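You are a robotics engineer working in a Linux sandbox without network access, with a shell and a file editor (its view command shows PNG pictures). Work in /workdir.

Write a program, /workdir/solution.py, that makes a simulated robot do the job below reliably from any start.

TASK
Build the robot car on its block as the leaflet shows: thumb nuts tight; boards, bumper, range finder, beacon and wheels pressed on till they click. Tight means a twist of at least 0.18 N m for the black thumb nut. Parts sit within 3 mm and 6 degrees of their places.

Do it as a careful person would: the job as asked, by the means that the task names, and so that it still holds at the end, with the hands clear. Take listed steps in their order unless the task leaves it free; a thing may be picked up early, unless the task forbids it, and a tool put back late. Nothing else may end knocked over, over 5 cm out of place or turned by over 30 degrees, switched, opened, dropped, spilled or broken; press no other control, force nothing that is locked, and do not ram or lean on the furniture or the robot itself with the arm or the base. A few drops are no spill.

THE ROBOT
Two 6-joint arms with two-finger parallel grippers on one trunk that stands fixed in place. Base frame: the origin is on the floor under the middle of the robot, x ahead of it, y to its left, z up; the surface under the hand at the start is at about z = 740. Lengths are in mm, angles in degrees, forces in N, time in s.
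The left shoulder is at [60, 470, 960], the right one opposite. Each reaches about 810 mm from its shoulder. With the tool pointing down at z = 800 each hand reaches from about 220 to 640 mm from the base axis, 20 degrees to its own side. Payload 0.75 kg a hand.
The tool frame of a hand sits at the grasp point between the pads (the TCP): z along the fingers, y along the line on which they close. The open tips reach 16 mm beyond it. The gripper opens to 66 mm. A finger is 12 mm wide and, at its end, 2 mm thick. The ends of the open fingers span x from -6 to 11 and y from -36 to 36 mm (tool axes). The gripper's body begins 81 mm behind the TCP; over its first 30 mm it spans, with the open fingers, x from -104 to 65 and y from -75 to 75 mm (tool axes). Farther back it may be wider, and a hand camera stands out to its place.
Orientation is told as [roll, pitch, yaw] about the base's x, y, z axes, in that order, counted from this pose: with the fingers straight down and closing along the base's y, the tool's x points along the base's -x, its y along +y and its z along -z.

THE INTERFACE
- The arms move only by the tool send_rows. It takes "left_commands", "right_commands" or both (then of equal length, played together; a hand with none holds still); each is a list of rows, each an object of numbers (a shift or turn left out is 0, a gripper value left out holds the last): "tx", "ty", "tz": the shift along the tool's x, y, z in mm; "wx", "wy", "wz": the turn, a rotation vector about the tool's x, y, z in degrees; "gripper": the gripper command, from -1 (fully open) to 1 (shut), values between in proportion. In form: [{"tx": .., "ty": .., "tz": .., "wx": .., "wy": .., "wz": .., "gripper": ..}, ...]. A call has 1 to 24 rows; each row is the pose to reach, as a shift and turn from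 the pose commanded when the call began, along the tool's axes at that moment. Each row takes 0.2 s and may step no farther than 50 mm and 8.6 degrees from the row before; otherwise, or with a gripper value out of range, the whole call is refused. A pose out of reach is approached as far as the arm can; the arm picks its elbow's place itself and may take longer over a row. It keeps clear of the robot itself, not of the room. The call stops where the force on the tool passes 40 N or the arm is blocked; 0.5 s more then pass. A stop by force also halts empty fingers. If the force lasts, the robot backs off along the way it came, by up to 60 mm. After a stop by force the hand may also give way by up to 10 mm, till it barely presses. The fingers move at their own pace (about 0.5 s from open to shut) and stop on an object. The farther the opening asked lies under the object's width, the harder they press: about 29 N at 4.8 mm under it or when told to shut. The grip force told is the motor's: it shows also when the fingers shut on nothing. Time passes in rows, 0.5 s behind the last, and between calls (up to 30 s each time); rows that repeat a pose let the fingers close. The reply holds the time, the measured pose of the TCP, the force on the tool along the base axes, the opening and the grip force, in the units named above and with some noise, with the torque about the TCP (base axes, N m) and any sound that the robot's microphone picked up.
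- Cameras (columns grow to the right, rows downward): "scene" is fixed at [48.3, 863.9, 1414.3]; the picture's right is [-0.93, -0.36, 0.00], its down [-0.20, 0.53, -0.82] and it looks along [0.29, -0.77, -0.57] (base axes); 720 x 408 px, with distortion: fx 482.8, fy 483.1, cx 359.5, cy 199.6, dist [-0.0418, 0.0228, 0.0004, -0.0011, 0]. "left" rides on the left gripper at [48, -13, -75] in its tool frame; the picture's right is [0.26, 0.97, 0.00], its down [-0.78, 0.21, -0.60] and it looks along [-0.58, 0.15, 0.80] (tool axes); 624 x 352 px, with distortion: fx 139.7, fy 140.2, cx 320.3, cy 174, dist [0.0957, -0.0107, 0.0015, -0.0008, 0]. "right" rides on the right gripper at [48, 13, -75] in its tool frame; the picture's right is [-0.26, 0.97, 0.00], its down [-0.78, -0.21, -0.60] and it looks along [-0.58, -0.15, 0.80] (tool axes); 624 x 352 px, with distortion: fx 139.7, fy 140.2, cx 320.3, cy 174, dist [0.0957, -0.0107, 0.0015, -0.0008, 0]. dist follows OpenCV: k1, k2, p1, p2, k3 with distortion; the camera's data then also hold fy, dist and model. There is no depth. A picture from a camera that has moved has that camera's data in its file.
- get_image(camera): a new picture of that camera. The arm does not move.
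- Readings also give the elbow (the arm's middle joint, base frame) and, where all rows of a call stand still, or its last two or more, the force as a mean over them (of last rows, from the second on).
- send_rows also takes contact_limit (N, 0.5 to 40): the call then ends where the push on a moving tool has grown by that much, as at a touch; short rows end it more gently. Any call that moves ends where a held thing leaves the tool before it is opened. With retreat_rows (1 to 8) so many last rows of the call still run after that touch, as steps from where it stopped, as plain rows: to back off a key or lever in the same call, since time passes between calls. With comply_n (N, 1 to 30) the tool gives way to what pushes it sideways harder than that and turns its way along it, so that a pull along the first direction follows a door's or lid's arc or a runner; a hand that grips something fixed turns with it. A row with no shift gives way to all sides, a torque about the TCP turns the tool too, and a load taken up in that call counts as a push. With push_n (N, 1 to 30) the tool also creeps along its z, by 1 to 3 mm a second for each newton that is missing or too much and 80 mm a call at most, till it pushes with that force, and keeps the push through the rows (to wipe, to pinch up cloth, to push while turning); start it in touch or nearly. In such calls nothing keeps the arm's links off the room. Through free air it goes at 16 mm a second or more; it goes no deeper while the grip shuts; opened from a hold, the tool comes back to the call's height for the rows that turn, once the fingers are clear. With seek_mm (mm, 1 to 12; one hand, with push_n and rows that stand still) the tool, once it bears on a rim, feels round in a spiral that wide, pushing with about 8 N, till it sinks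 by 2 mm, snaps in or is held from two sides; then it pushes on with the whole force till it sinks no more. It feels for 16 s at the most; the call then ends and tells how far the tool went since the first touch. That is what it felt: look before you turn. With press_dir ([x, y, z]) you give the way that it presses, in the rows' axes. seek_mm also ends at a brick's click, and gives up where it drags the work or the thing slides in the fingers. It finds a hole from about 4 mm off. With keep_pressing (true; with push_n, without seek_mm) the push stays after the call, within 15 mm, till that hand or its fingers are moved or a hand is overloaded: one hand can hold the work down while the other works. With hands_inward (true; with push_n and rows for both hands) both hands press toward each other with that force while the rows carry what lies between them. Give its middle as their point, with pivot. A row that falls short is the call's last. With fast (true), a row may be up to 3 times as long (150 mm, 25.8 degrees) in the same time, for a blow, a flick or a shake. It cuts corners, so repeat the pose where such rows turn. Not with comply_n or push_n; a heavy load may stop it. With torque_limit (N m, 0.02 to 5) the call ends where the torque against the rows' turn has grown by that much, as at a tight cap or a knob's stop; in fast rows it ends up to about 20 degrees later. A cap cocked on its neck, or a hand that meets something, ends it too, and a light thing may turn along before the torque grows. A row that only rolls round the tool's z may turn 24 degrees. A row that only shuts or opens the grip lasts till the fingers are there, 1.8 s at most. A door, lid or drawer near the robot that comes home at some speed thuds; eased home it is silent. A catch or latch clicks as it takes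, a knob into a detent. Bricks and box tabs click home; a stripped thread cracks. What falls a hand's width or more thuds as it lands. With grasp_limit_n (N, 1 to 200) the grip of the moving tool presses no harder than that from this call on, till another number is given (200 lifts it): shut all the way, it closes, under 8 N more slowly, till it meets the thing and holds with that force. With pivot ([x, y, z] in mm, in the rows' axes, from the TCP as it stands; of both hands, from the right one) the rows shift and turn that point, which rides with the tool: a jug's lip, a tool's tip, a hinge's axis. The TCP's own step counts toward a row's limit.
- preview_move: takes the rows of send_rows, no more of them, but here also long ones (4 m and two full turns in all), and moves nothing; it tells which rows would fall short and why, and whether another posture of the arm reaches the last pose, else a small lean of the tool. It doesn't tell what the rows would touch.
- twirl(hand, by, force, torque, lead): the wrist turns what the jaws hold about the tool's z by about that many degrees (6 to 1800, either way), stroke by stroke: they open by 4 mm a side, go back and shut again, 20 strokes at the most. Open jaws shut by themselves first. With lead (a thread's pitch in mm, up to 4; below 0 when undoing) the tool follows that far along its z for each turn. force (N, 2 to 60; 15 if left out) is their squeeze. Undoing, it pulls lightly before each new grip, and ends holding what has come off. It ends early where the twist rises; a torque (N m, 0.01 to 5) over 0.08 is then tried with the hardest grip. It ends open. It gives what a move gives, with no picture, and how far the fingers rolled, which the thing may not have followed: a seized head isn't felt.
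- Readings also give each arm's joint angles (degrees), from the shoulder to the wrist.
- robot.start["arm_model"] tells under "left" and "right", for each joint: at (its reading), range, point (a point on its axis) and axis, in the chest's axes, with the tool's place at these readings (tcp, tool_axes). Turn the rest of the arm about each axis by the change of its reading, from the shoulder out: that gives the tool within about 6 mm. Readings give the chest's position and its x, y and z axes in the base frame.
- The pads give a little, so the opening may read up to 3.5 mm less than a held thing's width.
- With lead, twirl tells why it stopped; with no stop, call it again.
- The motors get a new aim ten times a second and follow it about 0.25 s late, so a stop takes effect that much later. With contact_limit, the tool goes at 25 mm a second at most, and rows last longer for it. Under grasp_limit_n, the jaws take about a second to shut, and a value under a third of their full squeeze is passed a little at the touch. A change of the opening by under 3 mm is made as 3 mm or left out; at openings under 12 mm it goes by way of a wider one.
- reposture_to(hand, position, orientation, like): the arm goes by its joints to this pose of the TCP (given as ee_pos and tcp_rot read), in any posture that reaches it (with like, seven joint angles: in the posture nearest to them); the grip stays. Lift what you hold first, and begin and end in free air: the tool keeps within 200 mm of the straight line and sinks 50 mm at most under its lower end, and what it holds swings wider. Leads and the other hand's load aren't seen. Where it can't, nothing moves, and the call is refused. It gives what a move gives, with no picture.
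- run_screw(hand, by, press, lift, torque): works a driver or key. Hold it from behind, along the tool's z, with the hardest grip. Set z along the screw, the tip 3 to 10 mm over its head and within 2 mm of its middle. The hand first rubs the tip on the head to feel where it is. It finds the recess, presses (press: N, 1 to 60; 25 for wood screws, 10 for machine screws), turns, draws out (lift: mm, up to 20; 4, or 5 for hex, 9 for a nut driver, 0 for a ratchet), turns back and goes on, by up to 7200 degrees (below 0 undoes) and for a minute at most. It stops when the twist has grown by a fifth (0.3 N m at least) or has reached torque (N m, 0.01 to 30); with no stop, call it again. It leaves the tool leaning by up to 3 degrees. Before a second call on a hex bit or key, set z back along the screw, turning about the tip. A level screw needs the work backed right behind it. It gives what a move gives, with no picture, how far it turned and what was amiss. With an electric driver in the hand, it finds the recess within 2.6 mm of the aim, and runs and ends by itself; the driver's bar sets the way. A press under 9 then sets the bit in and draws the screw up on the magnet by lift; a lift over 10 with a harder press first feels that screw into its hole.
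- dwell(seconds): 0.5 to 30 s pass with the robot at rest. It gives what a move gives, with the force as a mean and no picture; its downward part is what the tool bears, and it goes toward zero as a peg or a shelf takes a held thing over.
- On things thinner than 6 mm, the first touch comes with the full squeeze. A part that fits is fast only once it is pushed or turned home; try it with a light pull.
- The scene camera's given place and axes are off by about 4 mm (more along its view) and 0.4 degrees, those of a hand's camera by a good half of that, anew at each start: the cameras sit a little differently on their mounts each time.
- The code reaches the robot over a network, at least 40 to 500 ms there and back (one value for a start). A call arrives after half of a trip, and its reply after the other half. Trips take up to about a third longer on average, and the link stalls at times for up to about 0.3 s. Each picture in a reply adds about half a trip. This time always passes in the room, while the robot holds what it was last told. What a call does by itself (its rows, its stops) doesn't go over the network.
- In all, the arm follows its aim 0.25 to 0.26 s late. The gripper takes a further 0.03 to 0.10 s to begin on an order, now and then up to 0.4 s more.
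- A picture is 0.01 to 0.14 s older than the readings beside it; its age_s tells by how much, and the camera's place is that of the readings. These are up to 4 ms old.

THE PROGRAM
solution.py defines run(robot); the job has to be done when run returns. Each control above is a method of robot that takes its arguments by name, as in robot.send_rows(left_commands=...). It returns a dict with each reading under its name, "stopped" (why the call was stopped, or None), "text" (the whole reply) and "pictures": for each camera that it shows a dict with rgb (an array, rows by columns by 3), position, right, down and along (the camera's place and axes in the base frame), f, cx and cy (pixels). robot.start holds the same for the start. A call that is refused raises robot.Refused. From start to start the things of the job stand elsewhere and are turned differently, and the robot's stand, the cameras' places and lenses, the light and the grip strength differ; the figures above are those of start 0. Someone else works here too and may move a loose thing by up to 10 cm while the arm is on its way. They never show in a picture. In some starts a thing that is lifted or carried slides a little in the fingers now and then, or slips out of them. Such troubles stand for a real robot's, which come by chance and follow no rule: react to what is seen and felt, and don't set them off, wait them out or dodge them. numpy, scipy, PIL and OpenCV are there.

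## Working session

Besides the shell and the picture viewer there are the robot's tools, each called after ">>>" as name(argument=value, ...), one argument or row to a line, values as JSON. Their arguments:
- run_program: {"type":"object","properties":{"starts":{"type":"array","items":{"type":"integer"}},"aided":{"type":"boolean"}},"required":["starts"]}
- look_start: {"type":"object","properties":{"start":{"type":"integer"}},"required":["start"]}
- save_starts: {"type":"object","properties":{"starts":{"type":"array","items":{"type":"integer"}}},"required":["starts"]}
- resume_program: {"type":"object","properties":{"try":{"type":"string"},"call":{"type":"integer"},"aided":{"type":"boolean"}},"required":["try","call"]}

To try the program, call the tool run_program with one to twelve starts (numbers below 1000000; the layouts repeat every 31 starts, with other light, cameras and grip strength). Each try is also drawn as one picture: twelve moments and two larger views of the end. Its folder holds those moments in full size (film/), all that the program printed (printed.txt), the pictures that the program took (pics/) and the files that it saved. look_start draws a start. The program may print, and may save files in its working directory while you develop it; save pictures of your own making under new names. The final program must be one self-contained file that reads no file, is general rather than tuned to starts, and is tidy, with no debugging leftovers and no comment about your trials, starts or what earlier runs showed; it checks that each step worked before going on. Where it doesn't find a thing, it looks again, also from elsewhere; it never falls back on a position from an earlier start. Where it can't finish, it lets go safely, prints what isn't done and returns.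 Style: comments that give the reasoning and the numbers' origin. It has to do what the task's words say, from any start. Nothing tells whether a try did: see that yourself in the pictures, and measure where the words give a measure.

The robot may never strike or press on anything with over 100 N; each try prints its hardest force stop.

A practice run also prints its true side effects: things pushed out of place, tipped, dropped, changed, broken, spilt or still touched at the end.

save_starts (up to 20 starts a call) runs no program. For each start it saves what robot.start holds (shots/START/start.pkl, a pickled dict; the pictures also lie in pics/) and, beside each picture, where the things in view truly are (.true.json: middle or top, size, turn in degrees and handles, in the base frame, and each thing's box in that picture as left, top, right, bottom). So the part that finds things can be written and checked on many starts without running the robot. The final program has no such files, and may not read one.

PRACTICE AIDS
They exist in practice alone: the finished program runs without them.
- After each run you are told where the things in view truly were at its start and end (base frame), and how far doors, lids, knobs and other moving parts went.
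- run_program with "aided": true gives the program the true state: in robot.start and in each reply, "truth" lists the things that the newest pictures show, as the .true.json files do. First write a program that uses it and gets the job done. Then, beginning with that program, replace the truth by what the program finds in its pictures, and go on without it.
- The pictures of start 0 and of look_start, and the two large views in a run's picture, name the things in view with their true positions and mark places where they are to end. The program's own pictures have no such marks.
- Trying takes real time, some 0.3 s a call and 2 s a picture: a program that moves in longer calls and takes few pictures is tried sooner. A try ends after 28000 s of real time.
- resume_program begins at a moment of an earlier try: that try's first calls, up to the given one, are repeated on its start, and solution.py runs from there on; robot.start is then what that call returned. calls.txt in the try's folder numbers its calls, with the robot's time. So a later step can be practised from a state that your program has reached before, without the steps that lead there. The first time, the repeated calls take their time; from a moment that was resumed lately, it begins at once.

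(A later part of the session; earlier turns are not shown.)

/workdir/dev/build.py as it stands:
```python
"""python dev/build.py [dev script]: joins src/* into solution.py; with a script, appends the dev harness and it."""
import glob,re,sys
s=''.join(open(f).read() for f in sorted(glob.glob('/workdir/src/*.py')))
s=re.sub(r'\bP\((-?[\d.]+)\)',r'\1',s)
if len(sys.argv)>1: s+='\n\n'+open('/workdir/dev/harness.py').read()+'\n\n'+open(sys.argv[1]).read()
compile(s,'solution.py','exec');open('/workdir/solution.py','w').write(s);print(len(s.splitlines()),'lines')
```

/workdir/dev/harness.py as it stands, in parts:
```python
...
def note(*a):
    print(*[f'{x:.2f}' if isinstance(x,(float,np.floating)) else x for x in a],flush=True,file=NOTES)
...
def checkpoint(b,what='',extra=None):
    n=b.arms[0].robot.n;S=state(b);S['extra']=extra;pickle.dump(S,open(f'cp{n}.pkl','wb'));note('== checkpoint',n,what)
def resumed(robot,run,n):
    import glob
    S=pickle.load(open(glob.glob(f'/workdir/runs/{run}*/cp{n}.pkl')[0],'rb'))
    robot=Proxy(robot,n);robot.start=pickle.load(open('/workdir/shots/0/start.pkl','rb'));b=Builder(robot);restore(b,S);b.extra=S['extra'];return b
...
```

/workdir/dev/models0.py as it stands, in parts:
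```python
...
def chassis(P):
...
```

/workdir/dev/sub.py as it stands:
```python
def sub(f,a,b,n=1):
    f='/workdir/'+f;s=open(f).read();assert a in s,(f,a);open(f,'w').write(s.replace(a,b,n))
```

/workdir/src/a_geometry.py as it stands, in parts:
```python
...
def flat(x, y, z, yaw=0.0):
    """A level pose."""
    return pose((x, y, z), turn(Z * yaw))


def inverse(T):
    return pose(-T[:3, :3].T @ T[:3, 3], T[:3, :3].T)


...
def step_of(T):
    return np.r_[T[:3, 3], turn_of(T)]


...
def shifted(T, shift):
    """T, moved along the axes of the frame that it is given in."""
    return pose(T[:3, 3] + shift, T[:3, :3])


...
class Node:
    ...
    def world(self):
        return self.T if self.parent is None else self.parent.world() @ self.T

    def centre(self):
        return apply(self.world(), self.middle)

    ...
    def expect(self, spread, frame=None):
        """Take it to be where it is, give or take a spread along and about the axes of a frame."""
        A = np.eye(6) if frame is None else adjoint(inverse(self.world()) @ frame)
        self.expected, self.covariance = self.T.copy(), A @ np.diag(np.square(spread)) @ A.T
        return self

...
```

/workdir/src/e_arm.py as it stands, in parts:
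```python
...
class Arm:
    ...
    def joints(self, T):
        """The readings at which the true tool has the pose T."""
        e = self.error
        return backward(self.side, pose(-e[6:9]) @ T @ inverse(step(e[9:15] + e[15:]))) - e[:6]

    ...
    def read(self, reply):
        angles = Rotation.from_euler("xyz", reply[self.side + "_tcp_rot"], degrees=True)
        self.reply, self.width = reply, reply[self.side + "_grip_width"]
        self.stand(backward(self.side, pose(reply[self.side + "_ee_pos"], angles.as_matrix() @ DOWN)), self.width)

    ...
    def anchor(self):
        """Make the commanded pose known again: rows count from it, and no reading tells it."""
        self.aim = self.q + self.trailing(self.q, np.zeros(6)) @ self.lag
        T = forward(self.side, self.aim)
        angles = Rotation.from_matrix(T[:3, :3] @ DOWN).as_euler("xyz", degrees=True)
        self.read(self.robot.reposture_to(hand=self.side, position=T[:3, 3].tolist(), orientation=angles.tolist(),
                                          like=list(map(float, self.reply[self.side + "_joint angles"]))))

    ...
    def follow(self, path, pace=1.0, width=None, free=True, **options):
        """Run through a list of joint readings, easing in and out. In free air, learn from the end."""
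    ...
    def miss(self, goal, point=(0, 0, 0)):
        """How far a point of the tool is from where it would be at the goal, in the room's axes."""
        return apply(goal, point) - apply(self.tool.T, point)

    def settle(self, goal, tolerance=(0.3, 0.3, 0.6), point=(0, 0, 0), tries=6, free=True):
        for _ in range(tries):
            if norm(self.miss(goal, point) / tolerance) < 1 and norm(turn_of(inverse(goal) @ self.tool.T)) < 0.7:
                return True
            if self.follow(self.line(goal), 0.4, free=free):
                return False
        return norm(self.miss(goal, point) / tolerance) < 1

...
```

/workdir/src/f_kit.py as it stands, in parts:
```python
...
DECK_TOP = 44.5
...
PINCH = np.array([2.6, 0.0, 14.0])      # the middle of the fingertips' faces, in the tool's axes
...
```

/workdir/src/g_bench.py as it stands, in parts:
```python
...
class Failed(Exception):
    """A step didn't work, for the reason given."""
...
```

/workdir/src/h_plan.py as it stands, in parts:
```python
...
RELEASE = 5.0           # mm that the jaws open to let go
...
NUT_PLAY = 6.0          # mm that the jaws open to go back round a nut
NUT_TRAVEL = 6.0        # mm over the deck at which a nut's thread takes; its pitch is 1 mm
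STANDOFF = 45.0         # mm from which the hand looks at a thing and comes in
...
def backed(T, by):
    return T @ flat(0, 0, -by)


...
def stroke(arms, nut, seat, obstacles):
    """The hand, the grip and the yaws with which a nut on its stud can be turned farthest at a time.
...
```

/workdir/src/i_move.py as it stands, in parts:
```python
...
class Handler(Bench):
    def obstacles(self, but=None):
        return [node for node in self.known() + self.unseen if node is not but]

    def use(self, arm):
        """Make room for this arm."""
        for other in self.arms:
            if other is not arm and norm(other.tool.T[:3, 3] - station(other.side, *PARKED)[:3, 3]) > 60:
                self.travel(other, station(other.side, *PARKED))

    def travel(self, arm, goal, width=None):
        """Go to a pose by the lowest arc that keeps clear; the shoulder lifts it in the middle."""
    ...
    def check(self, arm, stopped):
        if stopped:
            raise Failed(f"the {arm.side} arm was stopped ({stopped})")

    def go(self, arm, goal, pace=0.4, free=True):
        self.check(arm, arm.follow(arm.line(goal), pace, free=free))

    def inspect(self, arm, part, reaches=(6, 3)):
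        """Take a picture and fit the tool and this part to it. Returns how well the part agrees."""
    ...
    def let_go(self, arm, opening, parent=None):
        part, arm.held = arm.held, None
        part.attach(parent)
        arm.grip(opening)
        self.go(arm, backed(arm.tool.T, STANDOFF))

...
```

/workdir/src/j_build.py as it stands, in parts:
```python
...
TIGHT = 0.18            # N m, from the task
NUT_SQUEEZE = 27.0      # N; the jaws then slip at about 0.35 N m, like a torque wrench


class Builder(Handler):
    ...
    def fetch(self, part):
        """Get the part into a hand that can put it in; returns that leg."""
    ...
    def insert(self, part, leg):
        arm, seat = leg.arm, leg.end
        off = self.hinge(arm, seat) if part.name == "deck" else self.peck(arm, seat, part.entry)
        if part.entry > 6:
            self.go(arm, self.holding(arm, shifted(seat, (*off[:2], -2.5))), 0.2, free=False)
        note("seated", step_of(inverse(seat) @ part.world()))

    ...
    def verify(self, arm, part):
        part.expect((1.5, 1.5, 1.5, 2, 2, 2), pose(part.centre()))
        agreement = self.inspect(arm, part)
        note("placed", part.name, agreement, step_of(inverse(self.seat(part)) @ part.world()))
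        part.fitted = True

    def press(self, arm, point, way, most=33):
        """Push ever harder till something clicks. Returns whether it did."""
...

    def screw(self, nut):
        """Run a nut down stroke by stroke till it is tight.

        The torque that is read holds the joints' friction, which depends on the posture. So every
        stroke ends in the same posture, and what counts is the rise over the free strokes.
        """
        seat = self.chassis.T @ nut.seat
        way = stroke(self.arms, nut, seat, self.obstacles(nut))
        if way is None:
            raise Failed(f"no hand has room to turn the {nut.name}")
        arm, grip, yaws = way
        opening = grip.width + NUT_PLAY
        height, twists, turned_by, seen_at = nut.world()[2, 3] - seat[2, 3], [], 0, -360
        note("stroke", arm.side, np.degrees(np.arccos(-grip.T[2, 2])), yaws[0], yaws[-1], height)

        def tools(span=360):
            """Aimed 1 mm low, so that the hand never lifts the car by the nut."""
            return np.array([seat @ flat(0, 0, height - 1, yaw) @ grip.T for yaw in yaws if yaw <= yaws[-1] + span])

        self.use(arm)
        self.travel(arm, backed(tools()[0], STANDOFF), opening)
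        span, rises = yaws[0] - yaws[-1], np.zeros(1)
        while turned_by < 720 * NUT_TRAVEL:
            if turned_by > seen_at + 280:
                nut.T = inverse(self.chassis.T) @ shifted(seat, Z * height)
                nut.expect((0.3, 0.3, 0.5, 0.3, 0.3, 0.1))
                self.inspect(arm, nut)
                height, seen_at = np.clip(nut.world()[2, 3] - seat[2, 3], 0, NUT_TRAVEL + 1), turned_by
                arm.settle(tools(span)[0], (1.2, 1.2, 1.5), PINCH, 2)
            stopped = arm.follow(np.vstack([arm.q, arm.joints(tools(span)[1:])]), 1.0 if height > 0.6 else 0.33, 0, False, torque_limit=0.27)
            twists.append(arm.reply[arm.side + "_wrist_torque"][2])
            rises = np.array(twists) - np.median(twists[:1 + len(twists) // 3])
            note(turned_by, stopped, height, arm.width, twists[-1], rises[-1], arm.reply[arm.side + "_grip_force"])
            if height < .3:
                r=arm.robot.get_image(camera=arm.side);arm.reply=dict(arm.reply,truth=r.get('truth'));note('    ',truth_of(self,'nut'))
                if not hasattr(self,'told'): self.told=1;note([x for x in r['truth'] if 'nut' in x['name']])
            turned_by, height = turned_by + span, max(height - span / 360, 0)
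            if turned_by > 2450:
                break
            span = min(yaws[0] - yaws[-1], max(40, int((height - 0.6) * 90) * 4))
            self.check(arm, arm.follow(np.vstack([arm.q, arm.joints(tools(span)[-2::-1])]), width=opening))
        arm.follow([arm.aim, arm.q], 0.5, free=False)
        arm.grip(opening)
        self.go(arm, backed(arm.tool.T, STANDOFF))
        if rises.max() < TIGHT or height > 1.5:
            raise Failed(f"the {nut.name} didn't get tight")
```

```bash
cd /workdir && cat runs/038_start0/notes.txt
```

```text
  #547 see 0.00/190 cell  0.00 tool [0.3 0.3 -0.1 -0.0 0.0 -0.0] part [0.7 0.7 -40.0 -0.3 -0.2 -0.2]
-1 31.40 [-61.0, 34.0] [-61.0, 34.0] [0.23 0.22 0.21 0.22 0.17 0.13 0.16 0.07 0.15 0.15 0.1  0.13 0.13 0.13 0.11 0.09 0.1  0.06 0.06 0.13] [31.4 31.4 31.4 31.4 31.4 31.4 31.4 31.4 31.4 31.4 31.4 31.4 31.4 31.4 31.4 31.4 31.4 31.4 31.4 31.2]
-1 0 [-61.0, 34.0] [-61.0, 34.0] [0.39 0.33 0.36 0.58 0.54 0.59 0.6  0.58 0.6  0.4  0.49 0.38 0.4  0.38 0.29 0.27 0.27 0.35 0.36 0.43] [24.6 24.6 24.4 24.4 24.4 24.4 24.4 24.4 24.6 24.6 24.8 24.8 24.8 24.8 24.8 24.6 24.4 24.4 24.4 24.4]
-3 0 [-61.0, 34.0] [-61.0, 34.0] [0.39 0.25 0.48 0.57 0.6  0.67 0.68 0.6  0.54 0.47 0.48 0.45 0.32 0.38 0.35 0.26 0.11 0.16 0.36 0.47] [24.6 24.4 24.4 24.4 24.4 24.4 24.4 24.6 24.6 24.6 24.8 24.8 24.8 24.8 24.8 24.6 24.4 24.4 24.4 24.4]
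-1 0 [-61.0, 34.0] [-61.0, 34.0] [0.38 0.33 0.46 0.54 0.6  0.64 0.57 0.58 0.57 0.52 0.49 0.41 0.45 0.33 0.3  0.31 0.28 0.33 0.47 0.43] [24.6 24.6 24.4 24.4 24.4 24.4 24.4 24.4 24.6 24.8 24.8 24.8 24.8 24.8 24.8 24.6 24.4 24.4 24.4 24.4]
```

```bash
cd /workdir
python - <<'E'
exec(open('/workdir/dev/sub.py').read())
sub('src/j_build.py','''NUT_SQUEEZE = 27.0      # N; the jaws then slip at about 0.35 N m, like a torque wrench
''','')
s=open('src/j_build.py').read()
a=s.index("    def screw(self")
s=s[:a]+'''    def screw(self, nut):
        """Run a nut down stroke by stroke, then turn on till the jaws slip, which they do at 0.4 N m or so."""
        seat = self.chassis.T @ nut.seat
        way = stroke(self.arms, nut, seat, self.obstacles(nut))
        if way is None:
            raise Failed(f"no hand has room to turn the {nut.name}")
        arm, grip, yaws = way
        opening, longest = grip.width + NUT_PLAY, yaws[0] - yaws[-1]
        height = min(nut.world()[2, 3] - seat[2, 3], NUT_TRAVEL + 1)
        note("stroke", arm.side, np.degrees(np.arccos(-grip.T[2, 2])), yaws[0], yaws[-1], height)

        def tools(span):
            """Aimed 1 mm low, so that the hand never lifts the car by the nut."""
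            return np.array([seat @ flat(0, 0, height - 1, yaw) @ grip.T for yaw in yaws if yaw <= yaws[-1] + span])

        def measure():
            nut.T = shifted(nut.seat, Z * height)
            nut.expect((0.3, 0.3, 1, 0.3, 0.3, 0.1))
            self.inspect(arm, nut)
            return float(np.clip(nut.T[2, 3] - DECK_TOP, 0, NUT_TRAVEL + 1))

        def swing(span, width, pieces=1):
            """Go back with open jaws, then clockwise. Returns the torque read after each piece."""
            path, twists = arm.joints(tools(span)), []
            back = arm.joints(tools(longest))[::-1]
            back = back[np.abs(back - arm.q).sum(1).argmin():len(path)]
            self.check(arm, arm.follow(np.vstack([arm.q, back[1:], path[0]]), width=opening))
            for piece in np.array_split(path[1:], pieces):
                stopped = arm.follow(np.vstack([arm.q, piece]), width=width, free=False)
                twists.append(np.nan if stopped else arm.reply[arm.side + "_wrist_torque"][2])
            note(span, stopped, height, arm.width, np.array(twists), arm.miss(tools(span)[-1], PINCH))
            if arm.width < grip.width - 4:
                raise Failed(f"the jaws missed the {nut.name}")
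            return np.array(twists)

        self.use(arm)
        self.travel(arm, backed(tools(0)[0], STANDOFF), opening)
        height = measure()
        arm.settle(tools(0)[0], (1.2, 1.2, 1.5), PINCH, 3)
        for count in range(1, 720 * int(NUT_TRAVEL) // longest + 3):
            if height > 0.4:
                span = min(longest, max(height * 360 - 100, 36))
                swing(span, 0)
                height -= span / 360
                if count % (1 + 280 // longest) == 0:
                    height = measure()
        # The torque that is read holds the joints' friction; a stroke with open jaws tells how much.
        # The knurl makes the jaws' hold rise and fall every 30 degrees, so it is read thrice a stroke.
        friction, twists = swing(36, opening, 3), [0, 0]
        while len(twists) < 900 // min(longest, 36) and sorted(twists)[-2] < 1.5 * TIGHT:
            height = max(height - 0.1, 0)
            twists.append(np.nan_to_num(swing(36, 0, 3) - friction).max())
        note("twists", np.array(twists))
        arm.follow([arm.aim, arm.q], 0.5, free=False)
        arm.grip(opening)
        self.go(arm, backed(arm.tool.T, STANDOFF))
        if sorted(twists)[-2] < TIGHT or measure() > 1.5:
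            raise Failed(f"the {nut.name} didn't get tight")
'''
open('src/j_build.py','w').write(s)
E
cat > tmp/x7.py <<'E'
def run(robot):
    b=resumed(robot,'035',391);b.screw(b.parts[10]);checkpoint(b,'nuts')
    for part in b.parts[11:16]:
        leg=b.fetch(part);b.insert(part,leg);arm=leg.arm;checkpoint(b,'in',(leg.arm.side,leg.end))
        if part.clicks: b.press(arm,part.centre(),-Z);note(step_of(inverse(leg.end)@part.world()))
        b.let_go(leg.arm,leg.grip.width+RELEASE,b.chassis);b.verify(leg.arm,part);checkpoint(b,part.name)
E
python dev/build.py tmp/x7.py
```

```text
1873 lines
```

>>> resume_program(
  try="035_start0",
  call=391,
)

```text
start 0: the program crashed; ended at 1810 s after 357 calls; force stops 0; side effects: kc sonar is still touched; picture: runs/039_start0/film.png
truly, at the start (base frame, mm): drive motor middle [639.0, 153.0, 751.0], turned 177.0 degrees; drive motor middle [642.0, -96.0, 751.0], turned 15.0 degrees; motor clamp middle [462.0, 391.0, 749.0], turned 33.0 degrees; cell pack middle [495.0, 210.0, 755.0], turned -124.0 degrees; short spacer middle [257.0, 252.0, 746.0], turned 70.0 degrees; long spacer middle [313.0, 29.0, 760.0], turned 120.0 degrees; car deck middle [513.0, -357.0, 771.0], turned -94.0 degrees; purple battery middle [457.0, 310.0, 763.0], turned -150.0 degrees; kit wheel middle [622.0, 246.0, 773.0], turned 86.0 degrees; kit wheel middle [579.0, -195.0, 773.0], turned 79.0 degrees; driver board middle [492.0, 471.0, 755.0], turned -84.0 degrees; bumper middle [604.0, 332.0, 750.0], turned 68.0 degrees; black thumb nut middle [251.0, -74.0, 747.0], turned -42.0 degrees; black thumb nut middle [498.0, -39.0, 747.0], turned 72.0 degrees; kit breadboard middle [478.0, -126.0, 745.0],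 turned -87.0 degrees; controller board middle [468.0, -232.0, 750.0], turned -30.0 degrees
truly, at the end (base frame, mm): drive motor middle [569.0, 94.0, 795.0], turned 16.0 degrees; drive motor middle [569.0, 4.0, 795.0], turned 160.0 degrees; motor clamp middle [587.0, 49.0, 809.0], turned -90.0 degrees; cell pack middle [517.0, 49.0, 799.0], turned 90.0 degrees; long spacer middle [437.0, 49.0, 804.0], turned 128.0 degrees; car deck middle [511.0, 49.0, 834.0], turned -90.0 degrees; purple battery middle [595.0, 48.0, 853.0], turned -90.0 degrees; kit wheel middle [622.0, 246.0, 773.0], turned 86.0 degrees; kit wheel middle [579.0, -195.0, 773.0], turned 79.0 degrees; driver board middle [471.0, 49.0, 799.0], turned -90.0 degrees; bumper middle [408.0, 49.0, 794.0], turned -91.0 degrees; black thumb nut middle [587.0, 49.0, 834.0], turned -60.0 degrees; black thumb nut middle [437.0, 49.0, 835.0], turned 35.0 degrees; kit breadboard middle [476.0, 49.0, 832.0], turned -90.0 degrees; controller board middle [539.0, 48.0, 837.0], turned -90.0 degrees; range finder middle [408.0, 49.0, 856.0], turned -90.0 degrees
Traceback (most recent call last):
  File "solution.py", line 1871, in run
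    leg=b.fetch(part);b.insert(part,leg);arm=leg.arm;checkpoint(b,'in',(leg.arm.side,leg.end))
                      ~~~~~~~~^^^^^^^^^^
  File "solution.py", line 1685, in insert
    off = self.hinge(arm, seat) if part.name == "deck" else self.peck(arm, seat, part.entry)
                                                            ~~~~~~~~~^^^^^^^^^^^^^^^^^^^^^^^
  File "solution.py", line 1678, in peck
    raise Failed(f"the {arm.held.name} doesn't go in")
<run_path>.Failed: the range finder doesn't go in
```

```bash
cd /workdir && tail -n +62 runs/039_start0/notes.txt | cut -c1-140
```

```text
36 None 0 24.60 [0.22 0.19 0.12] [0.43 0.28 0.68]
36 None 0 24.80 [0.24 0.25 0.14] [0.18 0.43 0.3 ]
36 None 0 24.80 [0.26 0.19 0.14] [0.41 0.49 0.59]
36 None 0 24.40 [0.25 0.29 0.2 ] [ 0.48  0.69 -0.72]
36 None 0 24.40 [0.4  0.37 0.3 ] [0.79 0.66 0.42]
36 None 0 24.40 [0.64 0.34 0.38] [ 0.22  0.93 -0.28]
36 None 0 24.40 [0.57 0.35 0.42] [-0.43  1.37 -1.04]
twists [ 0.    0.    0.01  0.   -0.01  0.07  0.04  0.03  0.07  0.05  0.11  0.09  0.15  0.23  0.47  0.4 ]
  #557 see 0.55/56 deck 0.61 tool [-0.3 -0.4 -0.6 0.0 -0.0 0.0] part [-0.1 -0.2 -0.2 0.1 -0.0 0.0]
== checkpoint 557 nuts
leg controller board right 11.42 False lean [0, 0] [0. 0. 6.]
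  #561 see 0.54/406 block 0.28 tool [-0.3 0.4 -1.0 0.0 -0.0 -0.1] part [-0.3 -0.2 -0.4 0.0 0.0 0.4]
  #563 see 0.47/500 right 0.25 tool [0.2 -0.3 -0.1 0.0 -0.0 0.0] part [-0.2 -0.2 -0.0 0.0 0.0 -0.3]
gripping controller board [ 0.25 -0.49  0.88]
width 58.80 60.60
  #567 see 0.44/578 block 0.23 tool [0.0 0.1 0.0 -0.0 -0.0 0.0] part [-0.1 0.1 -0.1 -0.2 0.1 0.3]
  #569 see 0.49/581 deck 0.65 tool [0.1 -0.0 0.5 -0.0 0.0 0.0] part [-0.1 0.1 -0.2 0.5 0.2 0.0]
  #573 see 0.59/408 deck 0.75 tool [0.2 0.1 -0.2 0.0 -0.0 -0.0] part [-0.9 0.7 -0.2 0.0 0.0 0.1]
leg controller board left 7.61 True lean [24, 24] [ 0. 20.  6.]
  #577 see 0.55/321 bumpe 0.01 tool [-0.0 -0.0 0.0 -0.1 -0.0 -0.0] part [-0.1 -0.0 -0.3 -0.0 -0.0 -0.1]
  #579 see 0.58/371 block 0.54 tool [0.4 -0.4 0.0 -0.0 -0.0 -0.1] part [0.1 0.2 -0.3 0.0 -0.0 0.2]
gripping controller board [ 0.12 -0.27 -0.12]
width 58.80 60.60
  #584 see 0.54/409 block 0.62 tool [0.1 -0.0 0.0 -0.0 -0.0 -0.0] part [-0.2 -0.8 -0.2 1.0 -0.3 -0.0]
  #586 see 0.50/455 deck 0.54 tool [-0.6 -0.2 -0.6 -0.1 0.1 -0.1] part [-0.1 -0.0 0.2 -0.5 -0.2 -0.1]
  #588 see 0.54/455 deck 0.54 tool [-0.0 0.0 -0.1 -0.0 0.1 -0.0] part [0.0 -0.0 -0.1 0.1 0.0 0.1]
peck [0 0] [-0.97  0.05  0.69]
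seated [-0.97  0.06  0.68  0.37  0.04  0.28]
== checkpoint 589 in
press 9 None ['heard: snap'] [14.1, -13.6, 13.5]
[-1.55  0.09 -1.69  2.33 -1.61 -0.47]
  #594 see 0.58/343 deck 0.59 tool [-0.2 0.6 -0.1 -0.1 0.0 0.1] part [1.9 -0.2 0.5 -2.4 0.5 0.4]
placed controller board 0.58 [ 0.2  -0.57 -1.14 -0.08 -1.09 -0.05]
== checkpoint 594 controller board
leg breadboard right 7.52 True lean [36, 36] [  0. -12.   7.]
  #597 see 0.63/173 block 0.30 tool [-0.0 -0.2 -0.3 0.0 -0.0 0.0] part [-0.1 -2.6 -0.1 0.0 0.0 -0.0]
  #599 see 0.61/197 deck 0.62 tool [0.0 -0.0 -0.2 0.0 0.0 -0.0] part [0.0 0.0 -0.1 -0.0 -0.0 -0.0]
gripping breadboard [-0.79  0.66  0.33]
width 42.80 44
  #605 see 0.46/200 deck 0.61 tool [0.1 -0.0 0.0 -0.0 0.0 0.0] part [-0.4 1.0 0.6 -0.2 -0.1 0.1]
  #607 see 0.45/243 deck 0.49 tool [0.1 -0.6 -0.7 0.2 0.0 0.0] part [-0.1 0.2 -0.2 -0.1 -0.2 0.2]
  #609 see 0.40/240 deck 0.47 tool [-0.1 0.0 0.0 0.0 -0.0 0.0] part [0.0 0.0 0.0 0.1 -0.0 0.0]
peck [0 0] [-0.24 -0.03  1.71]
seated [-0.25 -0.02  1.71  0.33  0.13  0.05]
== checkpoint 610 in
press 9 None [] [7.1, 9.1, 14.5]
press 13 None ['heard: snap'] [7.2, 11.4, 16.7]
[-0.15 -2.56 -0.08 -2.68 -2.65  0.86]
  #616 see 0.53/201 deck 0.63 tool [-0.8 -0.0 0.2 0.0 -0.0 -0.0] part [0.4 1.1 0.8 2.4 2.1 -0.6]
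placed breadboard 0.53 [-0.01 -1.25  0.63 -0.24 -0.52  0.22]
== checkpoint 616 breadboard
leg battery left 6.80 True lean [48, 48] [ 0.  0. 32.]
  #619 see 0.71/106 block 0.51 tool [-0.8 0.0 0.0 0.1 -0.2 0.1] part [-1.3 -0.2 -0.0 -0.0 -0.0 1.4]
  #621 see 0.63/137 block 0.53 tool [-0.2 -0.1 0.1 0.0 -0.0 0.0] part [0.2 0.0 -0.0 -0.0 -0.0 0.1]
gripping battery [-0.64  0.24 -0.79]
width 25.00 26
  #627 see 0.56/158 block 0.51 tool [-0.1 -0.1 0.0 0.0 -0.0 -0.0] part [0.7 0.2 -0.9 -0.1 0.2 0.2]
  #631 see 0.51/145 contr 0.39 tool [0.7 -0.5 -0.2 0.1 -0.1 -0.0] part [0.7 0.1 -0.5 0.1 -2.0 0.1]
  #633 see 0.42/150 contr 0.37 tool [0.3 -0.2 -0.0 0.1 -0.0 -0.0] part [0.0 0.0 -0.0 0.0 -0.2 0.0]
peck [0 0] [ 0.01 -1.32 15.28]
seated [-3.31  1.97 14.95  0.11  1.5  -0.4 ]
== checkpoint 635 in
  #638 see 0.06/129 bread 0.40 tool [0.5 -0.0 -0.3 0.1 -0.1 -0.0] part [-0.4 -0.2 0.3 -0.6 -0.1 -0.3]
placed battery 0.06 [  3.67  -1.52  15.25  -2.26  -0.71 179.29]
== checkpoint 638 battery
leg beacon right 5.77 True lean [36, 54] [ 0.  0. 20.]
  #643 see 0.53/71 block 0.36 tool [0.6 0.6 -0.7 -0.1 0.1 -0.1] part [0.0 0.7 -0.3 -0.5 -0.0 0.0]
  #645 see 0.63/90 chass 0.20 tool [0.2 0.1 0.2 -0.0 0.0 -0.0] part [0.0 0.3 -0.0 -0.6 -0.0 -0.0]
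gripping beacon [0.   0.37 0.62]
width 16.00 16.20
  #649 see 0.58/100 chass 0.17 tool [-0.2 0.1 0.2 -0.1 0.0 -0.0] part [-0.1 -0.0 -0.4 -0.0 0.2 0.0]
  #651 see 0.39/64 deck 0.52 tool [-0.9 -0.6 0.1 0.1 0.1 -0.1] part [0.0 0.0 0.1 -0.0 0.1 0.0]
  #653 see 0.37/62 chass 0.11 tool [-0.0 -0.0 -0.1 -0.0 0.1 -0.0] part [-0.0 -0.0 -0.0 -0.0 0.0 0.0]
peck [0 0] [0.89 1.73 2.19]
seated [ 1.63 -1.07  2.19 -0.25 -0.23 -0.13]
== checkpoint 654 in
press 9 None ['heard: snap'] [1.3, 5.0, 17.1]
[-0.62 -0.3   1.21 -2.69  2.21  1.49]
  #659 see 0.54/45 deck 0.59 tool [0.0 0.0 0.3 -0.1 -0.0 -0.1] part [-0.3 -0.6 -0.5 0.8 -0.2 0.0]
placed beacon 0.54 [ 0.85 -0.81  0.71 -3.1  -0.12 97.48]
== checkpoint 659 beacon
leg range finder right 9.40 False lean [42, 48] [ 2.   0.  18.2]
  #662 see 0.29/113 block 0.00 tool [0.0 0.0 -0.0 0.0 0.0 -0.0] part [-0.0 0.6 -0.9 -1.4 0.0 0.0]
  #664 see 0.32/133 block 0.00 tool [0.0 -0.0 0.0 0.0 0.0 0.0] part [-0.0 -0.2 0.2 0.4 0.0 0.0]
gripping range finder [ 0.46 -0.31 -0.38]
width 43.80 44.80
  #669 see 0.49/131 block 0.00 tool [0.0 0.0 0.0 0.0 0.0 0.0] part [0.1 -0.1 -0.9 0.1 2.4 0.1]
  #672 see 0.47/108 block 0.45 tool [0.3 0.1 0.2 0.0 -0.0 0.0] part [-0.1 0.0 -0.0 -0.0 0.4 -0.0]
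  #676 see 0.43/97 block 0.40 tool [-0.1 -0.2 0.1 -0.0 0.0 -0.0] part [0.0 0.7 -0.0 0.0 0.0 0.0]
leg range finder left 3.71 True lean [12, 12] [ 2.   0.  18.2]
  #679 see 0.41/141 bumpe 0.40 tool [0.3 -0.3 -0.1 -0.1 -0.0 -0.0] part [-0.7 0.2 -0.0 0.0 -0.0 -0.2]
  #681 see 0.37/186 block 0.54 tool [-0.1 0.3 0.4 0.1 -0.0 -0.0] part [-0.5 0.2 -0.1 -0.0 -0.0 0.9]
gripping range finder [ 0.25  0.5  -0.33]
width 43.80 44.80
  #686 see 0.28/209 block 0.57 tool [0.0 0.2 0.3 -0.0 -0.1 -0.0] part [1.5 -0.3 1.1 0.0 2.2 0.0]
  #688 see 0.30/221 deck 0.47 tool [-0.4 0.4 -0.4 -0.0 -0.0 0.0] part [-0.1 -0.1 -0.1 0.1 0.0 -0.1]
  #690 see 0.26/216 deck 0.37 tool [-0.0 -0.0 -0.1 0.0 0.0 0.0] part [0.2 -0.0 0.1 -0.0 -0.1 0.0]
peck [0 0] [ 1.06 -1.06  5.31]
peck [0 0] [ 0.46 -1.81  5.26]
peck [1.02 0.59] [ 1.22 -1.11  5.17]
  #700 see 0.22/226 deck 0.41 tool [0.1 0.3 -0.3 0.0 0.0 0.0] part [0.1 -0.0 0.0 -0.0 0.0 0.0]
peck [-1.02 -0.59] [-1.27 -2.16  5.3 ]
peck [0.   1.18] [1.45 0.41 5.42]
peck [-0.   -1.18] [ 0.33 -2.    5.24]
  #710 see 0.21/214 deck 0.38 tool [0.1 0.2 -0.2 0.0 0.0 0.0] part [0.0 -0.0 0.0 -0.0 0.0 0.0]
peck [-1.02  0.59] [ 0.03 -0.93  5.5 ]
peck [ 1.02 -0.59] [ 2.14 -1.25  5.53]
peck [0 0] [ 1.21 -1.01  5.24]
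  #720 see 0.27/222 deck 0.43 tool [-0.1 0.2 -0.2 -0.0 0.0 -0.0] part [0.1 0.0 -0.0 0.0 -0.2 -0.0]
peck [1.94 0.71] [ 1.97 -0.83  5.65]
peck [-2.06  0.  ] [-0.27 -0.82  5.45]
peck [ 1.94 -0.71] [ 3.4  -1.11  5.48]
  #730 see 0.23/230 deck 0.38 tool [0.1 0.2 -0.2 -0.0 -0.0 0.0] part [-0.0 -0.0 -0.0 -0.0 -0.0 0.0]
peck [-1.58  1.33] [-0.55  0.84  5.93]
peck [ 1.03 -1.79] [ 1.7  -2.5   5.07]
peck [-0.36  2.03] [0.48 0.94 5.85]
  #740 see 0.24/224 deck 0.41 tool [0.0 0.2 -0.3 -0.0 0.0 0.0] part [0.0 0.0 0.0 0.0 0.1 -0.0]
peck [-0.36 -2.03] [ 0.94 -2.44  5.42]
peck [1.03 1.79] [ 1.87 -0.34  5.39]
peck [-1.58 -1.33] [-1.57 -1.77  4.55]
```

```bash
cd /workdir && wc -l src/*.py dev/*.py && ls runs | tail -8
```

```text
   150 src/a_geometry.py
   211 src/b_models.py
   267 src/c_vision.py
   145 src/d_search.py
   265 src/e_arm.py
    94 src/f_kit.py
   210 src/g_bench.py
   171 src/h_plan.py
   111 src/i_move.py
   162 src/j_build.py
    83 dev/base.py
    37 dev/base0.py
     6 dev/build.py
   108 dev/bundle.py
   145 dev/collect6.py
    27 dev/det.py
    77 dev/harness.py
    23 dev/kin0.py
    10 dev/kinerr.py
    44 dev/lib.py
    21 dev/models0.py
     3 dev/ov.py
    10 dev/params.py
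     2 dev/sub.py
    39 dev/view.py
    38 dev/vv.py
  2459 total
032_start0
033_start0
034_start0
035_start0
036_start0
037_start0
038_start0
039_start0
```

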